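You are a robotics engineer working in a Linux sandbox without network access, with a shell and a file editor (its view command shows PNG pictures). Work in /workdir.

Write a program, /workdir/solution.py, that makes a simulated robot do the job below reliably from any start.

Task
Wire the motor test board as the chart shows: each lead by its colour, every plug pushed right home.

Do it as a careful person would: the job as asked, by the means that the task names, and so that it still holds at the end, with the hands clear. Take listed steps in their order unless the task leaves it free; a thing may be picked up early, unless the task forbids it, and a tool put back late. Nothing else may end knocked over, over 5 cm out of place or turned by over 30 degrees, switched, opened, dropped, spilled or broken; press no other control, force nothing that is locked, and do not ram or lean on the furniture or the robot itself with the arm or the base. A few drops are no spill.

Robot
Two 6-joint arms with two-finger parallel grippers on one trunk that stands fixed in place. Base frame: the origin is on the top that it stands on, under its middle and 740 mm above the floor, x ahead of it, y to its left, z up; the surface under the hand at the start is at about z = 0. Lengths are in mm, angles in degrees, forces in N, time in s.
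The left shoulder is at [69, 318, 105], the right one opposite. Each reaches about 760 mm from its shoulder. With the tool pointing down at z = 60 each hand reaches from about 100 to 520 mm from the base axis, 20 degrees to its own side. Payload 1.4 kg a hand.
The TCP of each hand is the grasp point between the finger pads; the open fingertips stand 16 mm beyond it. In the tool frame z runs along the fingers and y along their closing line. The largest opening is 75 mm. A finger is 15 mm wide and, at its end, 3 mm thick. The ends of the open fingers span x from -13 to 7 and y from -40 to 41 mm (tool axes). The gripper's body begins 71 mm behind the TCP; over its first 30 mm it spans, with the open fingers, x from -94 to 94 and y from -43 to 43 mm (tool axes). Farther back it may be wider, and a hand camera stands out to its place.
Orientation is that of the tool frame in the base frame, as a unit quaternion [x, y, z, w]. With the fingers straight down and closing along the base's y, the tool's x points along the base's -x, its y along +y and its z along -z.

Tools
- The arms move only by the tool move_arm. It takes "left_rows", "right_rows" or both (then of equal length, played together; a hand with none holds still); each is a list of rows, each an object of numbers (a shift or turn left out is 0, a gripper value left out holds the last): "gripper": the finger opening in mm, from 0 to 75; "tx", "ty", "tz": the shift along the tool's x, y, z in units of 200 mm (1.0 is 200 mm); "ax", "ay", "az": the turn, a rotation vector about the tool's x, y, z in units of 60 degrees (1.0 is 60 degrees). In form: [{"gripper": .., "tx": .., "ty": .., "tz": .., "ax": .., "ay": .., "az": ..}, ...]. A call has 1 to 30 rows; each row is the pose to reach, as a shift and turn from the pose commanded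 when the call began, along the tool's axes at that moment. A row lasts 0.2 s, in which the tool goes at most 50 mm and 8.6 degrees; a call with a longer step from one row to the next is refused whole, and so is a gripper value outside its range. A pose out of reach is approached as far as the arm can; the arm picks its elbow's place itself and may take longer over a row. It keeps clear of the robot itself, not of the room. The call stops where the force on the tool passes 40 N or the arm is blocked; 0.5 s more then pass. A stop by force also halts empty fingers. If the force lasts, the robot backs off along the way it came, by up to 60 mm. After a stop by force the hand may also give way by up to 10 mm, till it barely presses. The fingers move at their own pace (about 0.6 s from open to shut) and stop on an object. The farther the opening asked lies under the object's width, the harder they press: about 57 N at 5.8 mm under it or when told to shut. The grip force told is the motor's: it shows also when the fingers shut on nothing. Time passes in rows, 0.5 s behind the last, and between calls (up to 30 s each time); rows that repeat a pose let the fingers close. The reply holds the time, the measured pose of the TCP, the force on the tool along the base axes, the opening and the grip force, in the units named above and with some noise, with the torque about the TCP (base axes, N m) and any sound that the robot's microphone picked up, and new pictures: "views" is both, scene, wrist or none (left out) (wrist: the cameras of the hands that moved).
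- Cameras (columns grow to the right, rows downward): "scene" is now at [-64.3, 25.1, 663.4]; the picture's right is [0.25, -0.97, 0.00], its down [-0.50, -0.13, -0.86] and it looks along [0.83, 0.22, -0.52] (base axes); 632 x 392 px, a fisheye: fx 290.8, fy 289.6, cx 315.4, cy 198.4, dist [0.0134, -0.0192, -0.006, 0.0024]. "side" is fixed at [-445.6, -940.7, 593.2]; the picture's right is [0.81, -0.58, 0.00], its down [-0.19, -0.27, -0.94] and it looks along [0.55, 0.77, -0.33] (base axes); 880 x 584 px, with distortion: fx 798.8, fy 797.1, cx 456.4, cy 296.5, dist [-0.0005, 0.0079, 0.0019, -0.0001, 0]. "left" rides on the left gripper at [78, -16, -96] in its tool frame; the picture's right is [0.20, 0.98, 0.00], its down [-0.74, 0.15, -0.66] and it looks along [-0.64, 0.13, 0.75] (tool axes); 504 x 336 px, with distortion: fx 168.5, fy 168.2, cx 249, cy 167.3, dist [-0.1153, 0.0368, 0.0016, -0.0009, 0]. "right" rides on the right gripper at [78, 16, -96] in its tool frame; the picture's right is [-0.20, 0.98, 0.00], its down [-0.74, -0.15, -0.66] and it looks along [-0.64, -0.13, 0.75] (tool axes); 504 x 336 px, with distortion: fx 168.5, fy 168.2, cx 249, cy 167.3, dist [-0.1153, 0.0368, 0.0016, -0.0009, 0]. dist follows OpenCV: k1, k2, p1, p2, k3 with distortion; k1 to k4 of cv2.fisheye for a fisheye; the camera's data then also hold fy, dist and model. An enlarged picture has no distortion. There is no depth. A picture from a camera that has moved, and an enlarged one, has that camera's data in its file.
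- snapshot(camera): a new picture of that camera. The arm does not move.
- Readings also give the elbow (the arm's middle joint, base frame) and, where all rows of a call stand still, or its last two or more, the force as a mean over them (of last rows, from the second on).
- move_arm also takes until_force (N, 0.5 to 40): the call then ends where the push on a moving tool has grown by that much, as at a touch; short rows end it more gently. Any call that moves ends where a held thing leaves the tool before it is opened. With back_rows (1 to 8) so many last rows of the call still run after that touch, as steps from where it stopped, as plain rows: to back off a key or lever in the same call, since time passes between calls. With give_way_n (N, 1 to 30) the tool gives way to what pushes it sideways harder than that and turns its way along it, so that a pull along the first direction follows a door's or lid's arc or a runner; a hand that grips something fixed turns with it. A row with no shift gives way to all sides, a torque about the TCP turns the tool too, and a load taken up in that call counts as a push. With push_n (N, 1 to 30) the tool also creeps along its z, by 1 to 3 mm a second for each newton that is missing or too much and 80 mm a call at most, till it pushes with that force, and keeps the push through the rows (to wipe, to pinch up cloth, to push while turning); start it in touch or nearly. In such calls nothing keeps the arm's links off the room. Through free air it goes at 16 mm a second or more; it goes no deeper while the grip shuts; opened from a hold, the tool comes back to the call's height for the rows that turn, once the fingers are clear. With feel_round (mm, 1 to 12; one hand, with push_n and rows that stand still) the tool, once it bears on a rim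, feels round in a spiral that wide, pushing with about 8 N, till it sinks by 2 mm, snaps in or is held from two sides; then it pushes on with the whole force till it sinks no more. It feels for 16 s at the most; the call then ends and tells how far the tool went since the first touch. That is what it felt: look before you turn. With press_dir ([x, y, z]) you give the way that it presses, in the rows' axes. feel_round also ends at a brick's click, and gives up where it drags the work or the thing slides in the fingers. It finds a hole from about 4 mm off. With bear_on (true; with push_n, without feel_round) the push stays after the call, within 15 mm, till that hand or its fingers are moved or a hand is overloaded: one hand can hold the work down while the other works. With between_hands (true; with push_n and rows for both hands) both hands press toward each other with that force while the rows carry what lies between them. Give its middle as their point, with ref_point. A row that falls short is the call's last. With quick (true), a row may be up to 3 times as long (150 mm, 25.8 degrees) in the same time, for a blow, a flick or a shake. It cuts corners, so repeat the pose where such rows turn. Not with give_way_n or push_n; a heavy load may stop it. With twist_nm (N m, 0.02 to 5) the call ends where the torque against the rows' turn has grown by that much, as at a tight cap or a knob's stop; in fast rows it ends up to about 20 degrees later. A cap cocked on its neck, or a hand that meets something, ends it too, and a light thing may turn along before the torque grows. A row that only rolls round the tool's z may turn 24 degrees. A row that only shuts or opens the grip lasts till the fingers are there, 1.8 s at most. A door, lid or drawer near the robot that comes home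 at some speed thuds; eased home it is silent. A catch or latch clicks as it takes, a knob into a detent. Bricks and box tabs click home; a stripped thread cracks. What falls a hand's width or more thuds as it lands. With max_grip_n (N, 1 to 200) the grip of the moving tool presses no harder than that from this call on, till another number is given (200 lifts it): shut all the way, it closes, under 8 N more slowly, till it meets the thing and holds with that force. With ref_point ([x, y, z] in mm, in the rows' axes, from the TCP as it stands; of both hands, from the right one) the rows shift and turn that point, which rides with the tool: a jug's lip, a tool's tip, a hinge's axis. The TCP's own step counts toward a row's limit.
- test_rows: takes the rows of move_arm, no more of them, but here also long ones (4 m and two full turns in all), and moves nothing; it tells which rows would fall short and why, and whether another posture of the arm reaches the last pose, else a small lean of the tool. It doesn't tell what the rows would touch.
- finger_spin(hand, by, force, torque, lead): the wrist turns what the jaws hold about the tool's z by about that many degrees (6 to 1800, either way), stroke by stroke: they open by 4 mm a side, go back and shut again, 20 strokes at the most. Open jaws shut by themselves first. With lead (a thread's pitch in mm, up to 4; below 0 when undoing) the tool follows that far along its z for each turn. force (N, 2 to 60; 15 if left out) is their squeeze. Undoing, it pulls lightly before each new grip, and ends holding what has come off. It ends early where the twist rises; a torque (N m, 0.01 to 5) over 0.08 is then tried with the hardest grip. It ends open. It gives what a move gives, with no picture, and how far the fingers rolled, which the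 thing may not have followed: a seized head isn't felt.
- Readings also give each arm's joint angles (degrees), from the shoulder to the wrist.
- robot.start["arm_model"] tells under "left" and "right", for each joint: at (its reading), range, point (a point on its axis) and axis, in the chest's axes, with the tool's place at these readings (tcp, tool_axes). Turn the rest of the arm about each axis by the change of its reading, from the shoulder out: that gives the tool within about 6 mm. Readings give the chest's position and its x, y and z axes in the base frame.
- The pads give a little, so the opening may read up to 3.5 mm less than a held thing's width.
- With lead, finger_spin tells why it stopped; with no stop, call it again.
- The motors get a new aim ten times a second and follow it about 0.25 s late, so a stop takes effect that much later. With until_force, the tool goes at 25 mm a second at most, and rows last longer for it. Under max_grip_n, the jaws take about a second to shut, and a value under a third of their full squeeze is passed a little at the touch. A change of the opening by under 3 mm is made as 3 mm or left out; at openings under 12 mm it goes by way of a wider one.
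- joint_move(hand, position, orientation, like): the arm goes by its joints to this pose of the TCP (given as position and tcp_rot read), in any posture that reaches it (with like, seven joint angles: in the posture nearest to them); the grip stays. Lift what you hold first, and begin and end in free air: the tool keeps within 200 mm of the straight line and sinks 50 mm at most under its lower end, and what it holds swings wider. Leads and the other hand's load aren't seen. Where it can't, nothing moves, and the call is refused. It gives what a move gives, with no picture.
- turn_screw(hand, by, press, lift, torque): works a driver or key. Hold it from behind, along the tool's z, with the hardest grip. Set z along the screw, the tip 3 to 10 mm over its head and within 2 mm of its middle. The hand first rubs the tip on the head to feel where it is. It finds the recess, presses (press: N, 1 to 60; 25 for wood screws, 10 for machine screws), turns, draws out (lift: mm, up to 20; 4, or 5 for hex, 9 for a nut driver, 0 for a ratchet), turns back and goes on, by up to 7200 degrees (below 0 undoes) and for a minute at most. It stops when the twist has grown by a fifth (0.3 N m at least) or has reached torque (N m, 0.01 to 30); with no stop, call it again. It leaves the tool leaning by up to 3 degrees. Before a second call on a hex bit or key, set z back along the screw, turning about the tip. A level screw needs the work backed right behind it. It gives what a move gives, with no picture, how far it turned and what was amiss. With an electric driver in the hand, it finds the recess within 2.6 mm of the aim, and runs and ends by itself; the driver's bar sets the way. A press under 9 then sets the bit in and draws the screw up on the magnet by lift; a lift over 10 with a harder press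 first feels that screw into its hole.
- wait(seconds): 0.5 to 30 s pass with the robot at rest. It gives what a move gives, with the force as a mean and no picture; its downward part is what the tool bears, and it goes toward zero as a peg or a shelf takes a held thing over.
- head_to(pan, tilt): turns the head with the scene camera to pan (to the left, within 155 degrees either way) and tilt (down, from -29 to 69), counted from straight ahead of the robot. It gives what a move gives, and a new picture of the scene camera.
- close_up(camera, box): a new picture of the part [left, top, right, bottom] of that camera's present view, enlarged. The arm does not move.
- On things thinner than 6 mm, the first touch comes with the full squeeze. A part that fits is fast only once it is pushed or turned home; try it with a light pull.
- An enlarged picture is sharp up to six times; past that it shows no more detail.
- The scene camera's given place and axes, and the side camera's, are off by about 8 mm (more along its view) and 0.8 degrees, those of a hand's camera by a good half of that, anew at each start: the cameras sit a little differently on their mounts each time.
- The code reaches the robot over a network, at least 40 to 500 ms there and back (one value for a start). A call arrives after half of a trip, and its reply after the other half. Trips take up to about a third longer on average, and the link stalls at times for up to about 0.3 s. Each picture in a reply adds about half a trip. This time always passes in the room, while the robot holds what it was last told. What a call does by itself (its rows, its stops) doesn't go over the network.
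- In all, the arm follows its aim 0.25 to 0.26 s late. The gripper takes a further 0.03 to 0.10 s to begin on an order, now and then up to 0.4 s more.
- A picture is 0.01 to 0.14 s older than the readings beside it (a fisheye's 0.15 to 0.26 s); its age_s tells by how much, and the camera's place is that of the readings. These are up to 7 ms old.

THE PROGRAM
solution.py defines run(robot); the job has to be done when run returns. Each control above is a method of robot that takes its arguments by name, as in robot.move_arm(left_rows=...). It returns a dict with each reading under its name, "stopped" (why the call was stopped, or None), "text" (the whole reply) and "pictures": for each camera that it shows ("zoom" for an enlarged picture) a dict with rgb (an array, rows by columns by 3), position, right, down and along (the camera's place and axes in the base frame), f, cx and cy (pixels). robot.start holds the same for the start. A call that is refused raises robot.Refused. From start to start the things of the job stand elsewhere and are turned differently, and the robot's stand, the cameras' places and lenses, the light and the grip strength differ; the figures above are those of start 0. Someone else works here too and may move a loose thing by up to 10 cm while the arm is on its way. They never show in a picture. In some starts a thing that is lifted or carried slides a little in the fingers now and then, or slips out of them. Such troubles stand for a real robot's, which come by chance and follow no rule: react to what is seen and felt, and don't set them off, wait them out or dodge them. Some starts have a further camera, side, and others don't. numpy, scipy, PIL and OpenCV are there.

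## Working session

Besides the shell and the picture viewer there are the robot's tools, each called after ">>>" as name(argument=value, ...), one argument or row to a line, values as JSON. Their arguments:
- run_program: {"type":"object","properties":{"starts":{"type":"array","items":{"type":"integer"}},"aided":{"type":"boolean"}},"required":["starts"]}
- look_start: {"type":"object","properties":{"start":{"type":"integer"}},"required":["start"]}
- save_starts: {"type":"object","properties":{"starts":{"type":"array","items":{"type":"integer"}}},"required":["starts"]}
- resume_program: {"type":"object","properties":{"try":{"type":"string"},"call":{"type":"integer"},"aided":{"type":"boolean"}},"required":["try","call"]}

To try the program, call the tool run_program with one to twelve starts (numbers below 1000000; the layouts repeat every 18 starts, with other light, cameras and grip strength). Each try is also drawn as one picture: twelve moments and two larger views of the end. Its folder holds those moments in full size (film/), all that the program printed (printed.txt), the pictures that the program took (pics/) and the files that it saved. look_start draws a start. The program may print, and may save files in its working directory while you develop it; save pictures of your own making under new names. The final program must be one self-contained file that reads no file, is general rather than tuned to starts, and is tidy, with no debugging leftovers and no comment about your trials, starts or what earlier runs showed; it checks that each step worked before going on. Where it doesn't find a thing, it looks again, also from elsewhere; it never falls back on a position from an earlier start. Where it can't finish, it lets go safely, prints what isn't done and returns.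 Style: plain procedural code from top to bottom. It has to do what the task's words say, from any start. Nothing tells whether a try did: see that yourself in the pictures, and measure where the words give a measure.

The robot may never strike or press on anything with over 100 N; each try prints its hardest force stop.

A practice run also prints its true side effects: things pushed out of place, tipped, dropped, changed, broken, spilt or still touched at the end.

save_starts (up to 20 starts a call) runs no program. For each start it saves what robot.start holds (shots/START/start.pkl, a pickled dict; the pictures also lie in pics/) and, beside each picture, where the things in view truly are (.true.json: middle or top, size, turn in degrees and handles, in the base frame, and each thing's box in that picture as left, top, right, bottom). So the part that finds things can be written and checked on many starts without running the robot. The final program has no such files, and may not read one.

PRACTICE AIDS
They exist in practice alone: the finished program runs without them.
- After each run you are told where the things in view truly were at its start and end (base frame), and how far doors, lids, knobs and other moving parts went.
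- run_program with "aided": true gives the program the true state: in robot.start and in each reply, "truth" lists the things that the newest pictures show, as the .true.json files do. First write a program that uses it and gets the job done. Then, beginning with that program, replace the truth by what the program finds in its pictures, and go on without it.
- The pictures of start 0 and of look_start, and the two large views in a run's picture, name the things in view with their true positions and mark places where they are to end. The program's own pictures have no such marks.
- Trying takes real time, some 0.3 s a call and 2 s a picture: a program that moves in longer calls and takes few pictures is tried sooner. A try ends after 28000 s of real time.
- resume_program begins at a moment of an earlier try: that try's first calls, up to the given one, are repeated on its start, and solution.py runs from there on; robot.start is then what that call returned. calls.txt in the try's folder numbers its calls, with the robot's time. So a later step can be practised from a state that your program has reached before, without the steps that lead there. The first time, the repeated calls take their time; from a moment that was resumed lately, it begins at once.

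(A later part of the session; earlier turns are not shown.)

```bash
cd /workdir && cat src/p3_cam.py src/p4_see.py
```

```text
# ---------------------------------------------------------------- cameras

def as_view(picture):
    """A picture with its pinhole model: place, axes (as columns) and lens matrix."""
    return {"rgb": picture["rgb"], "place": np.array(picture["position"], float),
            "axes": np.array([picture["right"], picture["down"], picture["along"]], float).T,
            "lens": np.array([[picture["f"], 0, picture["cx"]],
                              [0, picture.get("fy", picture["f"]), picture["cy"]], [0, 0, 1.0]])}


def to_pixel(view, points):
    seen = (np.asarray(points, float) - view["place"]) @ (view["axes"] @ view["lens"].T)
    return seen[..., :2] / np.maximum(seen[..., 2:], 1e-3)


def sight(view, pixels):
    return unit(at_height(pixels, 1) @ np.linalg.inv(view["axes"] @ view["lens"].T))


def on_level(view, pixels, z):
    rays = sight(view, pixels)
    return view["place"] + rays * (z - view["place"][2]) / np.minimum(rays[..., 2:], -1e-3)


def in_picture(view, points, border=0):
    pixels = to_pixel(view, points)
    return ((pixels >= border) & (pixels < np.array(view["rgb"].shape[1::-1]) - border)).all(-1)


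def sample(image, pixels):
    """Interpolated image values at any array of pixels."""
    count = pixels.size // 2
    grid = np.zeros((count // 1024 + 1, 1024, 2), np.float32)
    grid.reshape(-1, 2)[:count] = np.clip(pixels.reshape(-1, 2), -9, 9999)
    values = cv2.remap(image, grid, None, cv2.INTER_LINEAR, borderMode=cv2.BORDER_REPLICATE)
    return values.reshape(grid.size // 2, -1)[:count].reshape(pixels.shape[:-1] + image.shape[2:])


def level_grid(low, high, step, z):
    xs, ys = np.arange(low[0], high[0], step), np.arange(low[1], high[1], step)
    return at_height(np.stack(np.meshgrid(xs, ys, indexing="ij"), -1), z)


def remounted(view, error):
    """The view of a camera that sits off its given place by a shift and a turn in its own axes."""
    return dict(view, place=view["place"] + view["axes"] @ error[:3], axes=view["axes"] @ turn(error[3:]))


def in_frame(view, pose):
    return dict(view, place=(view["place"] - pose[0]) @ pose[1], axes=pose[1].T @ view["axes"])


def out_of_frame(view, pose):
    return dict(view, place=pose[0] + pose[1] @ view["place"], axes=pose[1] @ view["axes"])


def close_up(job, camera, rays):
    """An enlarged picture that takes in the rays (in the camera's axes)."""
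    whole = job["whole"][camera]
    size = np.array(whole["rgb"].shape[1::-1], float)
    rays = unit(rays)
    rays[:, 2] = np.maximum(rays[:, 2], 0.4)
    lens = (np.zeros(3), np.zeros(3), as_view(whole)["lens"], np.array(whole["dist"], float))
    project = cv2.fisheye.projectPoints if whole.get("model") == "fisheye" else cv2.projectPoints
    pixels = project(rays[None], *lens)[0].reshape(-1, 2)
    shape = np.ones(2) if camera == "scene" else size / size[0]
    half = shape * np.clip((np.ptp(pixels, axis=0) / shape).max(), size[0] / 6, (size / shape).min()) / 2
    middle = np.clip((pixels.min(0) + pixels.max(0)) / 2, half, size - half)
    box = np.round(np.r_[middle - half, middle + half]).astype(int).tolist()
    view = as_view(call(job, "close_up", camera=camera, box=box)["pictures"]["zoom"])
    view["rgb"] = (view["rgb"] * job["balance"][camera]).astype(np.float32)
    return remounted(view, job["mount"][camera])


def ball(middle, radius):
    return middle + radius * np.vstack([np.eye(3), -np.eye(3)])


def look_from_head(job, target, radius):
    """Turn the head to a place and take an enlarged picture of its surroundings."""
    way = target - job["eye"]
    tilt = np.degrees(np.arctan2(-way[2], length(way[:2])))
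    reply = call(job, "head_to", pan=float(heading(way)), tilt=float(min(tilt, 68)))
    whole = remounted(as_view(reply["pictures"]["scene"]), job["mount"]["scene"])
    middle = (target - whole["place"]) @ whole["axes"]
    return close_up(job, "scene", ball(middle, radius))


def hand_camera(job, hand, pose):
    """The hand's camera, without a new picture, if the tool stood at a pose."""
    return out_of_frame(remounted(job["camera"][hand], job["mount"][hand]), pose)


def look_from_hand(job, hand, points):
    """An enlarged picture from a hand's camera that takes in the points."""
    pose = true_pose(job, hand)
    camera = hand_camera(job, hand, pose)
    view = close_up(job, hand, (points - camera["place"]) @ camera["axes"])
    return dict(view, place=camera["place"], axes=camera["axes"])


# ---------------------------------------------------------------- sockets

def find_discs(view, low, high):
    """Places at the sockets' height that look like a small disc on a plain ground."""
    step = 0.8
    grid = level_grid(low, high, step, TOP)
    image = cv2.GaussianBlur(sample(np.log(view["rgb"] + 12), to_pixel(view, grid)), (0, 0), 0.5)

    def shifted(way):
        return cv2.warpAffine(image, np.c_[np.eye(2), -way / step], image.shape[1::-1])

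    def gap(first, second):
        return cv2.transform(cv2.absdiff(first, second), np.ones((1, 3)) / 3)

    contrast, uneven, last = np.inf, 0, shifted(5 * circle(12)[-1])
    for way in circle(12):
        outside = shifted(5 * way)
        contrast = np.minimum(contrast, np.maximum(gap(outside, shifted(1.8 * way)), gap(outside, shifted(2.9 * way))))
        uneven, last = uneven + gap(outside, last) / 12, outside
    score = (contrast - uneven) * in_picture(view, grid, 4)
    peaks = (score == ndimage.maximum_filter(score, 11)) & (score > 0.04)
    return grid[peaks][np.argsort(-score[peaks])[:40]]


def disc_middle(view, guess):
    """The middle of a socket's rim near a guess, or None if no such rim shows."""
    image = cv2.GaussianBlur(view["rgb"], (0, 0), 0.6)
    ways, radii = at_height(circle(32), 0), np.arange(1.5, 5.6, 0.1)
    middle = guess
    for _ in range(3):
        rings = sample(image, to_pixel(view, middle + radii[:, None, None] * ways))
        gap = np.abs(rings - np.median(rings[-8:], 0)).mean(-1)
        rim = radii[::-1][np.argmax(gap[::-1] > 0.35 * gap[:-10].max(0), 0)]
        fit = least_squares(lambda c: rim - c[2] - ways[:, :2] @ c[:2], [0, 0, np.median(rim)],
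                            loss="cauchy", f_scale=0.15)
        middle = middle + at_height(fit.x, 0)
    return middle if 2.8 < fit.x[2] < 4.7 and np.mean(np.abs(fit.fun) < 0.3) > 0.7 else None


def match_pattern(discs, near=None):
    """How many discs the socket pattern explains at best, the board's pose then, and where it puts the sockets."""
    seen, model = discs[:, :2] @ [1, 1j], PATTERN @ [1, 1j]
    i, j = np.nonzero(~np.eye(len(seen), dtype=bool))
    best = (0, None, None)
    for a, b in itertools.combinations(range(len(model)), 2):
        spin = (seen[i] - seen[j]) / (model[a] - model[b])
        shift = seen[i] - spin * model[a]
        likely = (np.abs(np.abs(spin) - 1) < 0.15) & (np.abs(np.angle(spin, deg=True)) < 60)
        if near is not None:
            likely &= (np.abs(shift - near[:2] @ [1, 1j]) < 60) & (np.abs(np.angle(spin, deg=True) - near[2]) < 14)
        if likely.any():
            spin, shift = spin[likely], shift[likely]
            placed = spin[:, None] * model + shift[:, None]
            fits = np.maximum(0, 1 - (np.abs(placed[..., None] - seen).min(2) / 5) ** 2).sum(1)
            k = fits.argmax()
            if fits[k] > best[0]:
                best = (fits[k], np.array([shift[k].real, shift[k].imag, np.angle(spin[k], deg=True)]),
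                        at_height(np.c_[placed[k].real, placed[k].imag], TOP))
    return best


def find_sockets(view, near):
    """The pixel of each socket that a roughly known camera shows of a roughly known board."""
    pixels = to_pixel(view, find_discs(view, near[:2] - [170, 210], near[:2] + [220, 210]))
    trials = []
    for pitch, roll in itertools.product((0, -4, 4), repeat=2):
        leaning = dict(view, axes=turn([roll, pitch, 0]) @ view["axes"])
        middle = at_height(near, TOP)
        leaning["place"] = view["place"] + middle - on_level(leaning, to_pixel(view, middle), TOP)
        trials.append((*match_pattern(on_level(leaning, pixels, TOP), near), leaning))
    fit, _, places, leaning = max(trials, key=lambda trial: trial[0])
    found, discs = {}, on_level(leaning, pixels, TOP)
    for name, place in zip(SOCKETS, places if fit > 4.5 else []):
        misses = length(discs - place)
        middle = disc_middle(leaning, discs[misses.argmin()]) if misses.min() < 7 else None
        if middle is not None:
            found[name] = to_pixel(leaning, middle)
    return found


def find_board(job):
    """Set the board's rough pose from the head's pictures."""
    for target in ([350, 80, 0], [350, 350, 0], [350, -250, 0], [550, 80, 0]):
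        target = np.array(target, float)
        view = look_from_head(job, target, 380)
        fit, board, _ = match_pattern(find_discs(view, target - [260, 400, 0], target + [260, 400, 0]))
        if fit > 7:
            job["board"] = board
            job["balance"]["scene"] *= white_balance([(view, find_sockets(view, board), None)])
            return
    raise Trouble("the board is not in sight")


# ---------------------------------------------------------------- calibration

def fingertips(gap):
    """The points of the fingertips, in the tool's frame, that stand out most in its camera's picture."""
    return np.array([[6.3, side * (gap / 2 + 1.7), 15.5] for side in (-1, 1)])


def find_fingertips(job, hand):
    """Show the fingers against the bright driver block: (view in the tool's frame, opening, pixels of the tips)."""
    middle = from_board(job["board"], [17, 0, TOP])
    azimuth, views = heading(middle - ARM_BASE[hand]), []
    poses = [(middle + 36 * UP - (12 + tilt) * direction(azimuth), tool_rotation(azimuth, tilt))
             for tilt in (0, 10, 20, 30, 38)]
    position, rotation = next((pose for pose in poses if slack(job, hand, pose) > 4), poses[-1])
    travel(job, hand, (position + 15 * UP, rotation), 100, grip=50)
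    for aside in (-7, 7):
        slide(job, hand, (position + aside * direction(azimuth + 60), rotation))
        pose = true_pose(job, hand)
        views.append(in_frame(look_from_hand(job, hand, pose[0] + fingertips(105) @ pose[1].T), pose))
    view, gap, pixels = views[0], opening(job, hand), []
    light = cv2.GaussianBlur(np.maximum(view["rgb"], views[1]["rgb"])[..., 1], (0, 0), 0.7)
    across, ahead = np.meshgrid(np.arange(-22, 22, 0.1), np.arange(-24, 18, 0.1))
    for tip in fingertips(gap):
        forward = unit(np.cross([0, 1, 0], tip - view["place"]))
        forward *= np.sign(forward[2])
        patch = sample(light, to_pixel(view, tip + across[..., None] * [0, 1, 0] + ahead[..., None] * forward))
        labels, count = ndimage.label(patch < (np.percentile(patch[:40], 8) + np.median(patch[-200:])) / 2)
        finger = labels == 1 + np.bincount(labels[0], minlength=count + 2)[1:].argmax()
        if not finger.any() or ahead[finger].max() > 16:
            return None
        end = ahead[finger].max()
        pixels.append(to_pixel(view, tip + [0, across[finger & (ahead > end - 0.7)].mean(), 0] + end * forward))
    return view, gap, np.array(pixels)


def calibration_poses(job, hand, count):
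    """Poses with a good view of the sockets, as unlike each other as can be."""
    sockets = from_board(job["board"], at_height(PATTERN, TOP))
    poses = []
    for azimuth, tilt, z, back in itertools.product(range(-150, 151, 25), (0, 15, 30), (110, 170), (20, 70, 120)):
        pose = (at_height(sockets.mean(0), z) - back * direction(azimuth), tool_rotation(azimuth, tilt))
        rays = unit(sockets - hand_camera(job, hand, pose)["place"])
        x, y, z = (rays @ pose[1]).T
        seen = (rays[:, 2] < -0.5) & (x < 0) & (-x < 0.65 * z) & (np.abs(y) < z)
        if seen.sum() >= 8 and slack(job, hand, pose) > 3 and clear(job, pose, 75, 25):
            poses.append(pose)
    if not poses:
        return []
    angles = np.array([joints_of(hand, pose) for pose in poses]) * [1, 1, 1, 1, 1.5, 0.6]
    chosen = [int(length(angles - angles.mean(0)).argmax())]
    while len(chosen) < min(count, len(poses)):
        chosen.append(int(length(angles[:, None] - angles[chosen]).min(1).argmax()))
    return [poses[k] for k in sorted(chosen, key=lambda k: angles[k, 5])]


def white_balance(sightings):
    """Channel gains that give the driver block its known green around its sockets."""
    colours = [np.median(sample(view["rgb"], to_pixel(view, on_level(view, found[name], TOP)
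                                                      + at_height(7 * circle(16), 0))), 0)
               for view, found, _ in sightings for name in found if name in ("1", "2", "3", "4", "POWER")]
    gains = DRIVER_GREEN / np.median(unit(colours), 0)
    return gains / gains.mean()


def solve_calibration(job, sightings, tips):
    """Fit the board's pose, the cameras' mounts and the joints' offsets to all that was seen."""
    spread = np.r_[30, 30, 4, [8] * 3, [0.7] * 3, ([4] * 3 + [0.45] * 3) * 2,
                   [0.5, 0.8, 1.2, 2.5, 2.5, 2.5] * 2, [10, 10, 5] * 2]
    rough = job["board"]

    def misfit(guess):
        values = guess * spread
        job["board"] = rough + values[:3]
        job["mount"] = dict(zip(("scene",) + HANDS, values[3:21].reshape(3, 6)))
        job["offset"] = dict(zip(HANDS, values[21:33].reshape(2, 6)))
        job["shift"] = dict(zip(HANDS, values[33:].reshape(2, 3)))
        errors = [guess]
        for camera, seen in sightings.items():
            for view, found, joints in seen:
                if camera == "scene":
                    model = remounted(view, job["mount"][camera])
                else:
                    model = dict(hand_camera(job, camera, true_pose(job, camera, joints)), lens=view["lens"])
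                places = from_board(job["board"], at_height([SOCKETS[name] for name in found], TOP))
                angles = (to_pixel(model, places) - list(found.values())) / view["lens"][0, 0]
                errors.append(angles.ravel() / (0.0005 if camera == "scene" else 0.004))
        for hand, (view, gap, pixels) in tips.items():
            angles = (to_pixel(remounted(view, job["mount"][hand]), fingertips(gap)) - pixels) / view["lens"][0, 0]
            errors.append(angles.ravel() / 0.001)
        return np.concatenate(errors)

    fit = least_squares(misfit, np.zeros(len(spread)), loss="soft_l1", f_scale=2.5)
    return np.sqrt(np.mean(misfit(fit.x) ** 2))


def calibrate(job):
    """Look at the sockets with every camera and learn how the readings differ from the truth."""
    view = look_from_head(job, from_board(job["board"], [20, 0, TOP]), 190)
    sightings = {"scene": [(view, find_sockets(view, job["board"]), None)]}
    tips = {}
    for hand in HANDS:
        sightings[hand] = []
        for pose in calibration_poses(job, hand, 6):
            travel(job, hand, pose, grip=75)
            call(job, "wait", seconds=0.5)
            view = look_from_hand(job, hand, from_board(job["board"], at_height(PATTERN * 1.15, TOP)))
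< truncated lines 301-345 >
..._board(job["board"], on_level(view, pixels.mean(0), TOP))) < 120:
            continue
        plan = cv2.getPerspectiveTransform(drawn, four_corners(pixels))

        def colour_at(spots):
            return np.median(sample(view["rgb"], cv2.perspectiveTransform(spots[None], plan)[0]), 0)

        paper = colour_at(np.array([[x, y] for x in (-30, 10, 50) for y in (-160, 135, 160)], float))
        wiring = {}
        for name, spot in SOCKETS.items():
            wiring.setdefault(colour_name(colour_at(spot + 2.5 * circle(12)), paper), []).append(name)
        if None not in wiring and all(len(ends) == 2 for ends in wiring.values()):
            return wiring, on_level(view, cv2.perspectiveTransform(SHEET[None, 2:], plan)[0], 0)
    return None


def find_chart(job):
    """Read the wiring off the chart and note the chart as something to keep clear of."""
    for y, radius in ((-140, 270), (-140, 200), (0, 400), (200, 300), (-400, 300)):
        reading = read_chart(job, look_from_head(job, from_board(job["board"], [260, y, 140]), radius))
        if reading:
            job["wiring"], foot = reading
            x, y, _ = to_board(job["board"], foot).T
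            job["chart"] = [(x.mean(), x.mean() + 200, y.min(), y.max(), 340)]
            return
    raise Trouble("the chart cannot be read")


def table_edge(view, azimuth, nearest):
    """The clearest long step from dark table to light wall in about that direction: (normal, distance)."""
    light = np.log(cv2.GaussianBlur(view["rgb"][..., 2], (0, 0), 1) + 8)
    distances, best = np.arange(nearest, nearest + 700, 4.0), (-np.inf, None, None)
    for normal in direction(azimuth + np.arange(-8, 8.1, 0.5)):
        points = distances[:, None, None] * normal + np.arange(-1000, 1000, 10)[:, None] * np.cross(UP, normal)
        step = sample(light, to_pixel(view, points + 14 * normal)) - sample(light, to_pixel(view, points - 8 * normal))
        votes = ((ramp(step, 0.15, 0.5) - ramp(step, -0.15, -0.5)) * in_picture(view, points, 5)).sum(1)
        if votes.max() > best[0]:
            best = (votes.max(), normal, distances[votes.argmax()])
    return best[1:]


def note_heaps(job, view):
    """Enter wide, strongly coloured things such as cloths in the map of heights (5 mm cells)."""
    grid = level_grid((-100, -1000), (900, 1000), 5, 0)
    hue, saturation, _ = hue_saturation_value(sample(view["rgb"], to_pixel(view, grid)))
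    heap = ndimage.binary_opening((saturation > 0.58) & in_picture(view, grid), iterations=3)
    heap = ndimage.binary_fill_holes(ndimage.binary_closing(heap, iterations=3))
    job["heaps"] = np.maximum(job["heaps"], np.minimum(7 * ndimage.distance_transform_edt(heap), 130))


def ground(job, points):
    """Height of the table, the board or a block under each point."""
    x, y, _ = np.moveaxis(to_board(job["board"], at_height(points, 0))[..., None], -2, 0)
    x0, x1, y0, y1, top = np.array([PLATE, *BLOCKS, *MOTORS]).T
    return (top * ((x > x0) & (x < x1) & (y > y0) & (y < y1))).max(-1)


def room_around(job, points):
    """How far each point is from the table and everything known to stand on or around it."""
    plugs = [(x - 7, x + 7, y - 7, y + 7, TOP + 45) for x, y in map(SOCKETS.get, job["seated"])]
    x0, x1, y0, y1, top = np.array([PLATE, *BLOCKS, *MOTORS, *job["chart"], *plugs]).T
    x, y, z = np.moveaxis(to_board(job["board"], points)[..., None], -2, 0)
    gaps = [np.max([x0 - x, x - x1, y0 - y, y - y1, z - top], 0).min(-1)]
    cells = np.moveaxis((points[..., :2] + [100, 1000]) / 5, -1, 0)
    gaps.append(points[..., 2] - ndimage.map_coordinates(job["heaps"], cells, order=1))
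    gaps += [distance - points @ normal for normal, distance in job["walls"]]
    gaps += [np.maximum(length(points[..., :2] - base[:2]) - 60, points[..., 2] - 170) for base in ARM_BASE.values()]
    gaps.append(length(points[..., :2]) - 60)
    return np.min(gaps, 0)


def gripper_points(gap):
    """Points on the fingers, the housing and the camera, in the tool's frame."""
    fingers = [(x, side * min(gap / 2 + 3 + 30 * part, 47), 16 - 88 * part)
               for part in (0, 0.1, 0.2, 0.35, 0.5, 0.65, 0.8, 1) for side in (-1, 1)
               for x in np.linspace(7, -4 - 86 * part, 2 + int(5 * part))]
    housing = itertools.product((-88, -44, 0), (-42, 0, 42), (-75, -130, -200))
    camera = itertools.product((74, 102), (-30, -15, 0, 15, 30), (-96, -124))
    bracket = itertools.product((20, 40, 58), (-15, 0, 15), (-92,))
    return np.array([*fingers, *housing, *camera, *bracket], float)


def clear(job, pose, gap, margin):
    """Whether the gripper keeps a margin at a pose; toward the fingertips the margin shrinks to nothing."""
    points = gripper_points(gap)
    return (room_around(job, pose[0] + points @ pose[1].T) > margin * ramp(points[:, 2], 16, -72) - 1.5).all()


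def survey(job):
    """Find what the arms have to keep clear of: the chart, the walls and any heaps on the table."""
    find_chart(job)
    x, y, _ = job["board"]
    job["heaps"] = np.zeros_like(job["heaps"])
    note_heaps(job, look_from_head(job, np.array([x + 80, y - 420, 0]), 380))
    view = look_from_head(job, np.array([x + 130, y + 400, 0]), 380)
    note_heaps(job, view)
    job["walls"] = [table_edge(view, 90, y + 400), table_edge(view, 0, x + 300)]


# ---------------------------------------------------------------- travelling

def raised(job, hand, pose, height, reach):
    """Motor angles above a pose, no farther out than reach; the tool leans outward if it has to."""
    outward = at_height(pose[0] - ARM_BASE[hand], 0)
    radius, lean = min(length(outward), reach), 0
    for _ in range(60):
        place = at_height(ARM_BASE[hand] + radius * unit(outward), max(height, pose[0][2]))
        joints = motor_angles(job, hand, (place, turn(lean * np.cross(unit(outward), UP)) @ pose[1]))
        if joints[3] > JOINT_MAX[3] - 1:
            lean += 3
        elif joints[2] < JOINT_MIN[2]:
            radius -= 10
        else:
            break
    return np.clip(joints, JOINT_MIN, JOINT_MAX)


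def travel(job, hand, pose, height=140, hanging=0, **options):
    """Go to a pose through free air: up, round whatever is in the way of the hand or its load, and down."""
    start, routes = true_pose(job, hand), []
    for first, last in ((700, 700), (700, 380), (380, 700), (380, 380), (300, 300), (230, 230)):
        stops = [raised(job, hand, end, height, reach)
                 for end, reach in ((start, 700), (start, first), (pose, last), (pose, 700))]
        across = [true_pose(job, hand, stops[0])]
        for here, there in zip(stops, stops[1:]):
            count = int(np.ceil(np.abs((there - here) / JOINT_STEP).max()))
            across += [true_pose(job, hand, joints) for joints in np.linspace(here, there, count + 1)[1:]]
        route = line(start, across[0], 40) + across[1:] + line(across[-1], pose, 40)
        faults = sum(not clear(job, each, opening(job, hand), 25) for each in route)
        if hanging:
            faults += 0.1 * (room_around(job, np.array([each[0] for each in across]) - hanging * UP) < 70).sum()
        routes.append((faults, route))
        if not faults:
            break
    move(job, hand, min(routes, key=lambda route: route[0])[1], step=49, **options)


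def park(job, hand, outward=50, radius=215):
    azimuth = -MIRROR[hand] * outward
    pose = (at_height(ARM_BASE[hand] + radius * direction(azimuth), 160), tool_rotation(azimuth, 10))
    if length(true_pose(job, hand)[0] - pose[0]) > 40:
        travel(job, hand, pose)


# ---------------------------------------------------------------- finding plugs

def tint(view, colour, near):
    """How much each pixel looks like the body of a plug of that colour, and like a pin (both 0 to 1)."""
    rgb = cv2.GaussianBlur(view["rgb"], (0, 0), 0.6)
    hue, saturation, value = hue_saturation_value(rgb)
    cell = max(1.0, 2 * view["lens"][0, 0] / length(near - view["place"]))
    coarse = cv2.resize(np.uint8(np.minimum(rgb, 255)), None, fx=1 / cell, fy=1 / cell, interpolation=cv2.INTER_AREA)
    contrast = value / (cv2.resize(cv2.medianBlur(coarse.max(2), 25), value.shape[::-1]) + 1.0)
    if colour in HUES:
        width, least = {"red": (16, 0.4), "yellow": (17, 0.5), "green": (35, 0.3), "blue": (25, 0.38)}[colour]
        body = (ramp(np.abs(wrap(hue - HUES[colour])), width, width - 7)
                * ramp(saturation, least, least + 0.17) * ramp(value, 12, 30))
    elif colour == "white":
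        body = ramp(contrast, 1.1, 1.5) * ramp(saturation, 0.24, 0.14)
    else:
        body = ramp(contrast, 0.95, 0.7) * ramp(saturation, 0.28, 0.16)
    glint = ramp(contrast, 1.15, 1.8) * ramp(saturation, 0.28, 0.16)
    glint = cv2.dilate(np.float32(glint), np.ones((int(cell) | 1,) * 2, np.uint8))
    return np.dstack([np.float32(body), cv2.GaussianBlur(glint, (0, 0), cell / 3)])


def outline_score(view, image, middles, ways, edge):
    """How well a tint fills the outlines of plugs, probed edge mm to either side, and glints at their pins."""
    rays = unit(middles - view["place"])
    sides = unit(np.cross(ways, rays))
    forward = np.cross(rays, sides)
    bulge = forward * np.abs((ways * rays).sum(-1, keepdims=True))
    # A probe is (along the plug, to its side, round its end, straight on).
    inner = [(-7, 0, 0, 0), (0, 0, 0, 0), (7, 0, 0, 0), (-24, 0, 0, 0)]
    outer = [(0, -11, 0, 0), (0, 11, 0, 0), (PIN_END, 0, 0, 6), (PIN_END, 0, 0, 3)]
    for side in (-1, 1):
        for along in (-21.5, -19, -9, -5, -1, 3, 7, 11):
            radius = np.interp(along, PLUG_ALONG, PLUG_RADIUS)
            inner.append((along, side * max(radius - edge, 0), 0, 0))
            outer.append((along, side * (radius + edge), 0, 0))
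        for along, out, end in ((SHOULDER, 3.6, 1), (SHOULDER, 4.6, 1), (-12.5, 4.8, -1)):
            rim = end * np.sqrt(BODY_RADIUS ** 2 - out ** 2)
            inner.append((along, side * (out - edge / 2), rim, -end * edge))
            outer.append((along, side * (out + edge / 2), rim, end * edge))
    pin = [(19, 0, 0, 0), (21, 0, 0, 0), (20, -8, 0, 0), (20, 8, 0, 0), (PIN_END, 0, 0, 6)]
    points = middles[:, None] + np.array(inner + outer + pin) @ np.stack([ways, sides, bulge, forward], 1)
    body, glint = np.moveaxis(sample(image, to_pixel(view, points)), -1, 0)
    filled = (body * in_picture(view, points))[:, :len(inner)].mean(1) - body[:, len(inner):-len(pin)].mean(1)
    return filled * (0.6 + 0.5 * (glint[:, -5:-3].mean(1) - glint[:, -3:].mean(1)))


def in_sight(job, view, points):
    """Whether no arm, seated plug or chart stands between a camera and each point."""
    things = [(socket_place(job["board"], name) + z * UP, 9) for name in job["seated"] for z in (5, 15, 25, 35)]
    for hand in HANDS:
        pose = true_pose(job, hand)
        if length(pose[0] - view["place"]) < 160:
            continue
        joints = np.vstack([at_height(ARM_BASE[hand], 0), chain(hand, read_joints(job, hand))[1][1:5], pose[0]])
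        for ends, radii in zip(zip(joints, joints[1:]), ((70, 55), (46, 50), (50, 35), (35, 35), (55, 25))):
            things += zip(np.linspace(*ends, 10), np.linspace(*radii, 10))
    middles, radii = map(np.array, zip(*things))
    misses = length(np.cross(unit(points - view["place"])[:, None], middles - view["place"]))
    eye, spots = to_board(job["board"], view["place"]), to_board(job["board"], points)
    front, _, right, left, _ = job["chart"][0]
    crossing = eye[1] + (spots[:, 1] - eye[1]) * (front - eye[0]) / np.maximum(spots[:, 0] - eye[0], 1)
    return (misses > radii).all(1) & ~((spots[:, 0] > front + 15) & (crossing > right + 15) & (crossing < left - 15))


def best_of(score, start, spread, rounds=9, count=200):
    """Parameters near start with the highest score, by narrowing random search."""
    random = np.random.default_rng(0)
    best, spread = np.array(start, float), np.array(spread, float)
    for _ in range(rounds):
        trials = best + spread * random.normal(size=(count, len(best))) * (random.random((count, len(best))) < 0.6)
        trials[0] = best
        scores = score(trials)
        best, spread = trials[scores.argmax()], spread * 0.72
    return best, scores.max()


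def lying_plugs(job, parameters):
    """Plugs from rows of (x, y, azimuth, elevation, lift above what they would rest on)."""
    ways = direction(parameters[:, 2], parameters[:, 3])
    along = np.array([-22.5, -17, -11, -5, 1, 7, 13.5, 18, 22.5])
    under = ground(job, parameters[:, None, :2] + along[:, None] * ways[:, None, :2])
    rest = (under + np.interp(along, PLUG_ALONG, PLUG_RADIUS) - along * ways[:, 2:]).max(1)
    return np.c_[parameters[:, :2], rest + np.abs(parameters[:, 4])], ways


def fit_lying_plug(job, looks, start, spread, edges):
    """Refine a lying plug in (view, tint) pairs; a low, level pose wins where the pictures leave a choice."""
    for edge in edges:
        def score(parameters):
            middles, ways = lying_plugs(job, parameters)
            fits = np.mean([outline_score(view, image, middles, ways, edge) for view, image in looks], 0)
            return fits - 0.012 * (middles[:, 2] - BODY_RADIUS - ground(job, middles)) - 0.002 * abs(parameters[:, 3])

        start, quality = best_of(score, start, spread)
        spread = np.array(spread) / 2.5
    middles, ways = lying_plugs(job, start[None])
    return (middles[0], ways[0]), quality


def find_plugs(job, view, colour, near, radius):
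    """The loose plugs of a colour that a picture shows around a place, the clearest first."""
    image = tint(view, colour, near)
    grid = level_grid(near - radius, near + radius, 2, 0)
    grid[..., 2] = ground(job, grid) + BODY_RADIUS
    plan = sample(image, to_pixel(view, grid))[..., 0] * in_picture(view, grid)
    blob = cv2.GaussianBlur(plan, (0, 0), 2) - 0.7 * cv2.GaussianBlur(plan, (0, 0), 8)
    peaks = (blob == ndimage.maximum_filter(blob, 5)) & (blob > 0.33)
    peaks[peaks] = (room_around(job, grid[peaks] + 40 * UP) > 0) & in_sight(job, view, grid[peaks])
    fine = np.clip(1.4 * length(near - view["place"]) / view["lens"][0, 0], 0.8, 1.8)
    found = []
    for spot in grid[peaks][np.argsort(-blob[peaks])[:40]]:
        trials = np.array([[*(spot + shift * direction(azimuth))[:2], azimuth, 0, 0]
                           for azimuth in range(0, 360, 10) for shift in (-7, -2, 3)])
        scores = outline_score(view, image, at_height(trials, spot[2]), direction(trials[:, 2]), 2.5)
        if scores.max() > 0.25:
            start = trials[scores.argmax()]
            fits = [fit_lying_plug(job, [(view, image)], start + [0, 0, flip, 0, 0], [4, 4, 10, 10, 0], (2.2, fine))
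                    for flip in (0, 180)]
            found.append(max(fits, key=lambda fit: fit[1]))
    plugs = []
    for plug, quality in sorted(found, key=lambda fit: -fit[1]):
        if quality > 0.35 and all(length(plug[0] - other[0]) > 14 for other, _ in plugs):
            plugs.append((plug, quality))
    return plugs
```

```bash
cd /workdir && cat dbg.py m3.py m4.py build.sh off.py ed.py
```

```text
# ======== development only
import pickle,time,traceback,glob,os
np.set_printoptions(precision=1,suppress=True,linewidth=200)
D={'n':0,'rec':[],'t0':time.time(),'log':[],'truth':[]}
_call=call
def call(job,control,**kw):
    t=time.time();D['n']+=1
    r=_call(job,control,**kw)
    if r.get('truth') and r.get('pictures'): D['truth']=r['truth']
    odd=[l for l in r['text'].split('\n') if l and not l.startswith(('left','right','chest','head','clock','Picture','picture','truth'))]
    D['log'].append((D['n'],control,round(time.time()-t,1),r.get('clock'),odd))
    if odd and control not in('close_up','head_to','snapshot'): print('   >>',D['n'],control,[o[:150] for o in odd])
    return r
def state(job): return pickle.loads(pickle.dumps({k:v for k,v in job.items() if k not in('robot','whole','heaps','reply','camera')}|{'reply':{k:v for k,v in job['reply'].items() if k!='pictures'}}))
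def rec(kind,job,view=None,**kw):
    if view is not None: view=dict(view,rgb=np.uint8(np.clip(view['rgb']+.5,0,255)))
    D['rec'].append(dict(kind=kind,n=D['n'],view=view,truth=D['truth'],job=state(job),**kw))
def true_plugs(colour,near=None):
    T=[t for t in D['truth'] if t['name']==colour+' plug']
    if near is not None: T.sort(key=lambda t:length(np.array(t['centre'])-near))
    return T
def say(job,*a): print(f"[{D['n']} t{job['reply']['clock']:.0f} r{time.time()-D['t0']:.0f}]",*a)
def save(job,name):
    pickle.dump(({k:v for k,v in job.items() if k!='robot'},D['n']),open(name+'.pkl','wb'))
def restore(robot):
    for f in sorted(glob.glob('/workdir/runs/*/job*.pkl'))[::-1]:
        job,n=pickle.load(open(f,'rb'))
        if all(np.allclose(job['reply'][h+k],robot.start[h+k],atol=a) for h in HANDS for k,a in(('_position',.35),('_joint angles',.11))) and abs(job['reply']['clock']-robot.start['clock'])<1.5:
            job['robot']=robot;D['n']=n;print('restored',f);return job
def run(robot):
    job=new_job(robot) if robot.start['clock']<0.5 else restore(robot)
    try: main(job)
    except Exception: print(traceback.format_exc()[-900:])
    finally:
        pickle.dump((D['rec'],{k:job[k] for k in('heaps','camera')}),open('rec.pkl','wb'));pickle.dump(D['log'],open('log.pkl','wb'))
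def hook(name,after=None,before=None):
    f=globals()[name]
    def g(*a,**k):
        if before: before(*a,**k)
        r=f(*a,**k)
        if after: after(r,*a,**k)
        return r
    globals()[name]=g
def B(job,p): return to_board(job['board'],p).round().astype(int)
def f1(x): return round(float(x),1)
def log(*a): print(f"[{D['n']} t{D['job']['reply']['clock']:.0f} r{time.time()-D['t0']:.0f}]",*a,file=D['f'],flush=True)
def tr(job): return [(B(job,t['centre']).tolist(),t.get('tilt')) for t in true_plugs(D['c'])]
hook('solve_calibration',lambda r,job,s,t:log('cal',round(r,2),job['board'],list(t),[len(v) for v in s.values()]))
hook('next_plug',before=lambda job,c,s:(D.update(c=c),call(job,'wait',seconds=.5),save(job,f"job{D['n']}"),log('==',c,s)))
hook('find_plugs',lambda r,job,v,c,near,rad:(rec('hand' if rad<100 else 'head',job,v,near=near,radius=rad,colour=c),log('  see',rad,[(B(job,p[0]).tolist(),round(heading(p[1])),round(float(q),2)) for p,q in r[:3]])))
hook('pick',lambda r,job,h,c,p:log(' picked',h,hinge(r),round(held_angle(r)),opening(job,h)))
hook('put_down',lambda r,job,*a:log(' put down',B(job,job['last seen'][D['c']][0])))
hook('lay_other_plug',lambda r,job,*a:log(' laid',B(job,job['last seen'][D['c']][0])))
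hook('look_at_held',lambda r,job,h,held:rec('held',job,r,hand=h,colour=D['c'],held=held))
hook('fit_held',lambda r,v,held,*a:log('  held',hinge(r[0]),f1(held_angle(r[0])),'exp',f1(held_angle(held)),round(float(r[1]),2),opening(D['job'],D['job']['busy']),tr(D['job'])))
hook('swing',lambda r,job,h,held,w:log('  swung at',B(job,w[0]),round(heading(w[1]))))
hook('touch_and_look',lambda r,job,h,held,v,n,az,s:log('  touch az',round(az),'hinge',hinge(r[0]),'socket off',r[1]-socket_place(job['board'],n)))
hook('come_down',lambda r,job,h,p,t,tol,b:tol<1 and log('  down',tool_point(true_pose(job,h),p)-t))
hook('push_home',lambda r,job,h,held,az,s:log('  push',r,tool_point(true_pose(job,h),pin_end(held))-s,job['sounds']))
def main(job):
    D['job']=job;D['f']=open('log.txt','w')
    if 'wiring' not in job: prepare(job)
    for c in lead_order(job)[:LEADS]: wire(job,c)
    for h in HANDS: park(job,h)
    rec('end',job,look_from_head(job,from_board(job['board'],[20,0,40]),210))
    say(job,len(job['seated']),'seated')
LEADS=6
LEADS=2
def hang(r,job,control,**k):
    if control=='wait' and k['seconds']==1:
        h=job['busy'];p,R=true_pose(job,h);o=heading(p-ARM_BASE[h]);look_from_head(job,p-150*UP,330)
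        log('  hang',[(np.array(t['centre'])-p)@turn([0,0,o]) for t in true_plugs(D['c'],p)],np.degrees(np.arcsin(-R[2,0])))
        for k in range(2): call(job,'wait',seconds=.6);call(job,'snapshot',camera='scene');log('  hang',[(np.array(t['centre'])-p)@turn([0,0,o]) for t in true_plugs(D['c'],p)[1:]])
hook('call',hang)
#!/bin/sh
cd /workdir
if [ -n "$1" ]; then cat src/p*.py dbg.py "$@" > solution.py; else cat src/p*.py > solution.py; fi
python3 -m py_compile solution.py && (python3 -m pyflakes solution.py 2>/dev/null | grep -v redefin | head; true)
import glob,pickle,time,os,sys
exec(''.join(open(f).read() for f in sorted(glob.glob('src/p*.py'))))
from util import load
from mont import mont
np.set_printoptions(precision=1,suppress=True,linewidth=200)
def draw_plug(im,view,plug,col=(255,0,255)):
    m,w=plug;side=unit(np.cross(w,m-view['place']))
    P=np.vstack([m+PLUG_ALONG[:,None]*w+PLUG_RADIUS[:,None]*side,(m+PLUG_ALONG[:,None]*w-PLUG_RADIUS[:,None]*side)[::-1]])
    cv2.polylines(im,[np.int32(np.clip(to_pixel(view,P),-9999,9999)*16)],True,col,1,16,4)
def bgr(view): return np.uint8(np.clip(view['rgb'],0,255))[:,:,::-1].copy()
def recs(run):
    for d in sorted(glob.glob(f'runs/{run}*')):
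        if not os.path.exists(d+'/rec.pkl'): continue
        R,x=pickle.load(open(d+'/rec.pkl','rb'))
        for r in R:
            r['job'].update(x);r['dir']=d[5:]
            if r['view']: r['view']['rgb']=np.float32(r['view']['rgb'])
            yield r
def tplugs(r,c): return [np.array(t['centre']) for t in r['truth'] if t['name']==c+' plug']
import glob
def sub(old,new,count=1):
    hits=[f for f in sorted(glob.glob('/workdir/src/p*.py')) if old in open(f).read()]
    assert len(hits)==1,(len(hits),old[:70])
    s=open(hits[0]).read();assert count==0 or s.count(old)==count,(s.count(old),old[:70])
    open(hits[0],'w').write(s.replace(old,new))
def put(code,after=None):
    """replace (or add after another) top-level functions"""
    import re
    for part in re.split(r'\n\n\n(?=def )',code.strip('\n')):
        name=re.match(r'def (\w+)',part).group(1)
        def find(n):
            for f in sorted(glob.glob('/workdir/src/p*.py')):
                s=open(f).read();m=re.search(r'^def '+n+r'\(.*?(?=\n\n\n\S|\n*\Z)',s,re.S|re.M)
                if m: return f,s,m
        hit=find(name)
        if hit: f,s,m=hit;s=s[:m.start()]+part+s[m.end():]
        else: f,s,m=find(after);s=s[:m.end()]+'\n\n\n'+part+s[m.end():]
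        open(f,'w').write(s);after=name
def drop(name):
    import re
    for f in sorted(glob.glob('/workdir/src/p*.py')):
        s=open(f).read();open(f,'w').write(re.sub(r'^def '+name+r'\(.*?(\n\n\n(?=\S)|\n*\Z)','',s,flags=re.S|re.M))
```

```bash
cd /workdir && sed -n 298,314p src/p3_cam.py; sed -n 1,32p src/p4_see.py; ls runs/024_start0; for s in 0 ; do echo == $s; cut -c1-200 runs/024_start$s/log.txt | head -80; done
```

```text
            travel(job, hand, pose, grip=75)
            call(job, "wait", seconds=0.5)
            view = look_from_hand(job, hand, from_board(job["board"], at_height(PATTERN * 1.15, TOP)))
            found = find_sockets(view, job["board"])
            if len(found) >= 5:
                sightings[hand].append((view, found, read_joints(job, hand)))
        if len(sightings[hand]) < 2:
            raise Trouble(f"the {hand} hand's camera does not show the sockets")
        job["balance"][hand] *= white_balance(sightings[hand])
        seen = find_fingertips(job, hand)
        if seen:
            tips[hand] = seen
        park(job, hand)
    if solve_calibration(job, sightings, tips) > 1.5 and solve_calibration(job, sightings, {}) > 3:
        raise Trouble("the cameras do not agree on where the board is")


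# ---------------------------------------------------------------- chart and room

def hue_saturation_value(rgb):
    return np.moveaxis(cv2.cvtColor(np.float32(rgb) + 1, cv2.COLOR_RGB2HSV), -1, 0)


def four_corners(points):
    """Corners of a four-sided patch of pixels, clockwise from its top left."""
    hull = cv2.convexHull(np.float32(points))
    corners = cv2.approxPolyN(hull, 4).reshape(4, 2)
    return corners[np.argsort(heading((corners - corners.mean(0)).T))]


def colour_name(rgb, paper):
    hue, saturation, value = hue_saturation_value([[rgb / paper * 200]]).ravel()
    if saturation > 0.45 and value > 65:
        return min(HUES, key=lambda name: abs(wrap(hue - HUES[name])))
    return "black" if value < 90 else "white" if value > 206 else None


def read_chart(job, view):
    """The two sockets of each colour and the foot of the sheet, or None if the picture does not tell."""
    hue, saturation, value = hue_saturation_value(cv2.GaussianBlur(view["rgb"], (0, 0), 0.7))
    green = (np.abs(hue - 115) < 35) & (saturation > 0.12) & (saturation < 0.4) & (value > 50)
    green = ndimage.binary_opening(green, np.ones((3, 3)))
    labels, count = ndimage.label(ndimage.binary_dilation(green, iterations=6))
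    near, far, right, left, _ = BLOCKS[0]
    drawn = np.float32([[far, left], [far, right], [near, right], [near, left]])
    for label in range(1, count + 1):
        pixels = np.argwhere(green & (labels == label))[:, ::-1]
        if len(pixels) < 1200 or length(to_board(job["board"], on_level(view, pixels.mean(0), TOP))) < 120:
            continue
calls.txt
film
film.png
job101.pkl
job1088.pkl
job1126.pkl
job1138.pkl
job1151.pkl
job236.pkl
job364.pkl
job462.pkl
job568.pkl
job667.pkl
job67.pkl
job767.pkl
job790.pkl
job974.pkl
log.pkl
log.txt
pics
printed.txt
rec.pkl
solution.py
== 0
[60 t86 r79] cal 5.03 [329.3 214.6   0.5] ['left', 'right'] [1, 6, 5]
[60 t86 r80] cal 0.41 [323.2 203.3   0.1] [] [1, 6, 5]
[67 t96 r92] == yellow ['B', '2']
[69 t97 r94]   see 360 [([115, 399, 6], -94, 0.54)]
[71 t99 r97]   see 180 [([115, 396, 6], -97, 0.7)]
[73 t103 r101]   see 55 [([112, 397, 6], -97, 1.07), ([72, 402, 6], -98, 1.04)]
[78 t109 r107]  picked left [-5.9  0.   8.3] 99 10.5
[83 t120 r131]   hang [array([ 7.8, -0.5,  8.6]), array([  23.2,   11.1, -189.4])] 40.31587221617327
[85 t122 r135]   hang [array([  19. ,    8.2, -191.4])]
[87 t123 r137]   hang [array([  18.3,    7.4, -191.4])]
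[100 t154 r191]  put down [-100 -250    6]
[101 t155 r192] == yellow ['B', '2']
[104 t163 r199]   see 180 [([-104, -237, 6], -128, 0.88), ([-135, -120, 6], 121, 0.48)]
[106 t168 r203]   see 55 [([-104, -234, 6], -119, 0.96)]
[117 t180 r219]  picked left [-9.9  0.   8.4] 70 10.1
[121 t189 r238]   hang [array([ 1. , -0.8, -7. ]), array([  27.8,   -7.5, -195. ])] 51.56950851261858
[123 t190 r240]   hang [array([  27.8,   -7.5, -195. ])]
[125 t192 r241]   hang [array([  27.8,   -7.5, -195. ])]
[126 t196 r249]  laid [-79  25  18]
[128 t199 r256]   held [-10.8   0.3   8. ] 61.0 exp 70.1 0.51 10.1 [([-49, 19, 21], 71), ([72, 26, 61], 40)]
[142 t213 r287]   swung at [59 30 22] 0
[145 t215 r293]   held [-11.9   0.5   7.3] 18.8 exp 14.0 0.41 10.1 [([-49, 20, 21], 71), ([54, 28, 60], 3)]
[152 t222 r309]   held [-12.    0.5   7.3] 19.2 exp 18.8 0.43 10.1 [([-49, 20, 21], 71), ([109, 26, 53], 3)]
[152 t222 r310]   touch az -9 hinge [-9.1 -0.   2.1] socket off [0. 0. 0.]
[161 t230 r326]   down [ 1.6 -0.8 -0.9]
[166 t237 r339]   push False [ 1.2 -2.5 -0.6] []
[171 t241 r347]   down [-0.2 -0.2 -0.9]
[176 t248 r361]   push False [-0.3 -1.6 -0.4] []
[183 t254 r373]   down [ 1.6 -0.7 -1. ]
[188 t260 r384]   push False [ 1.1 -2.4 -0.6] []
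[194 t265 r394]   held [-8.8 -0.   2.2] 18.4 exp 19.2 0.44 10.1 [([-49, 19, 21], 71), ([117, 45, 53], 2)]
[194 t265 r394]   touch az -9 hinge [-7.9 -0.2  0.7] socket off [0. 0. 0.]
[196 t267 r398]   down [-0.4  0.7 -0.1]
[196 t267 r398]   push False [-0.4  0.7 -0.1] []
[202 t273 r408]   down [-0.3  0.2  0.2]
[202 t273 r408]   push False [-0.3  0.2  0.2] []
[211 t281 r425]   down [-0.   3.8  0. ]
[211 t281 r425]   push False [-0.   3.8  0. ] []
[214 t283 r430]   held [-7.9 -0.2  0.7] 18.1 exp 18.4 0.44 10.1 [([-49, 19, 21], 71), ([116, 29, 53], 2)]
[214 t283 r430]   touch az -9 hinge [-7.7 -0.2  0.5] socket off [0. 0. 0.]
[219 t288 r440]   down [-0.4  0.2  0.1]
[219 t288 r440]   push False [-0.4  0.2  0.1] []
[223 t292 r446]   down [ 0.5 -0.3 -0.1]
[223 t292 r446]   push False [ 0.5 -0.3 -0.1] []
[229 t298 r455]   down [ 0.3 -0.1 -0. ]
[229 t298 r455]   push False [ 0.3 -0.1 -0. ] []
[235 t309 r476]  put down [100 250   6]
[236 t310 r476] == yellow ['B', '2']
[239 t315 r482]   see 180 [([75, 159, 18], -112, 0.95), ([93, 257, 6], -34, 0.54)]
[241 t321 r485]   see 55 [([87, 258, 8], -23, 0.94)]
[246 t326 r491]  picked left [-5.9 -0.  11.2] 78 10.5
[251 t339 r511]   hang [array([  3.6,  -0.8, -14.7]), array([  32.7,  -11.9, -207.7])] 50.958916498674476
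[253 t340 r513]   hang [array([  32.7,  -11.9, -207.7])]
[255 t341 r515]   hang [array([  32.7,  -11.9, -207.7])]
[256 t346 r522]  laid [-79  25  18]
[258 t349 r528]   held [-5.1 -1.  11.5] 78.7 exp 78.4 0.44 10.1 [([-53, 16, 20], 71), ([78, 27, 51], 35)]
[269 t361 r550]   swung at [59 30 22] 0
[272 t364 r555]   held [-5.4 -0.1 11.4] 29.1 exp 20.1 0.41 9.8 [([-52, 21, 21], 71), ([56, 30, 56], 8)]
[282 t374 r572]   swung at [59 30 22] 0
[285 t376 r577]   held [-5.4 -0.  11.4] 28.4 exp 21.4 0.48 9.8 [([-51, 21, 21], 71), ([59, 30, 56], 7)]
[288 t379 r583]   held [-5.5 -0.1 11.4] 28.3 exp 28.4 0.48 9.8 [([-49, 19, 21], 71), ([113, 25, 53], 2)]
[288 t379 r583]   touch az -9 hinge [-4.3 -0.3  9. ] socket off [0. 0. 0.]
[293 t384 r592]   down [ 0.4 -0.3 -0.2]
[293 t384 r592]   push False [ 0.4 -0.3 -0.2] []
[302 t392 r607]   down [ 0.2 -0.3 -0.1]
[302 t392 r607]   push False [ 0.2 -0.3 -0.1] []
[308 t398 r616]   down [ 0.4 -0.6  0.1]
[308 t398 r616]   push False [ 0.4 -0.6  0.1] []
[314 t402 r626]   held [-4.2 -0.3  9. ] 27.9 exp 28.3 0.48 9.8 [([-49, 19, 21], 71), ([121, 44, 53], 2)]
[314 t402 r626]   touch az -9 hinge [-4.1 -0.3  8.9] socket off [0. 0. 0.]
[316 t405 r630]   down [-0.  -0.2 -0.4]
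[316 t405 r630]   push False [-0.  -0.2 -0.4] []
[323 t411 r641]   down [-0.6 -0.7 -0.3]
[323 t411 r641]   push False [-0.6 -0.7 -0.3] []
[330 t417 r654]   down [ 0.7  0.2 -0.2]
[330 t417 r654]   push False [ 0.7  0.2 -0.2] []
[335 t421 r660]   held [-4.  -0.3  8.9] 27.9 exp 27.9 0.48 9.8 [([-49, 19, 21], 71), ([118, 27, 53], 2)]
[335 t421 r660]   touch az -9 hinge [-3.9 -0.3  8.6] socket off [0. 0. 0.]
[344 t430 r672]   down [-0.2  0.4  0. ]
[344 t430 r672]   push False [-0.2  0.4  0. ] []
```

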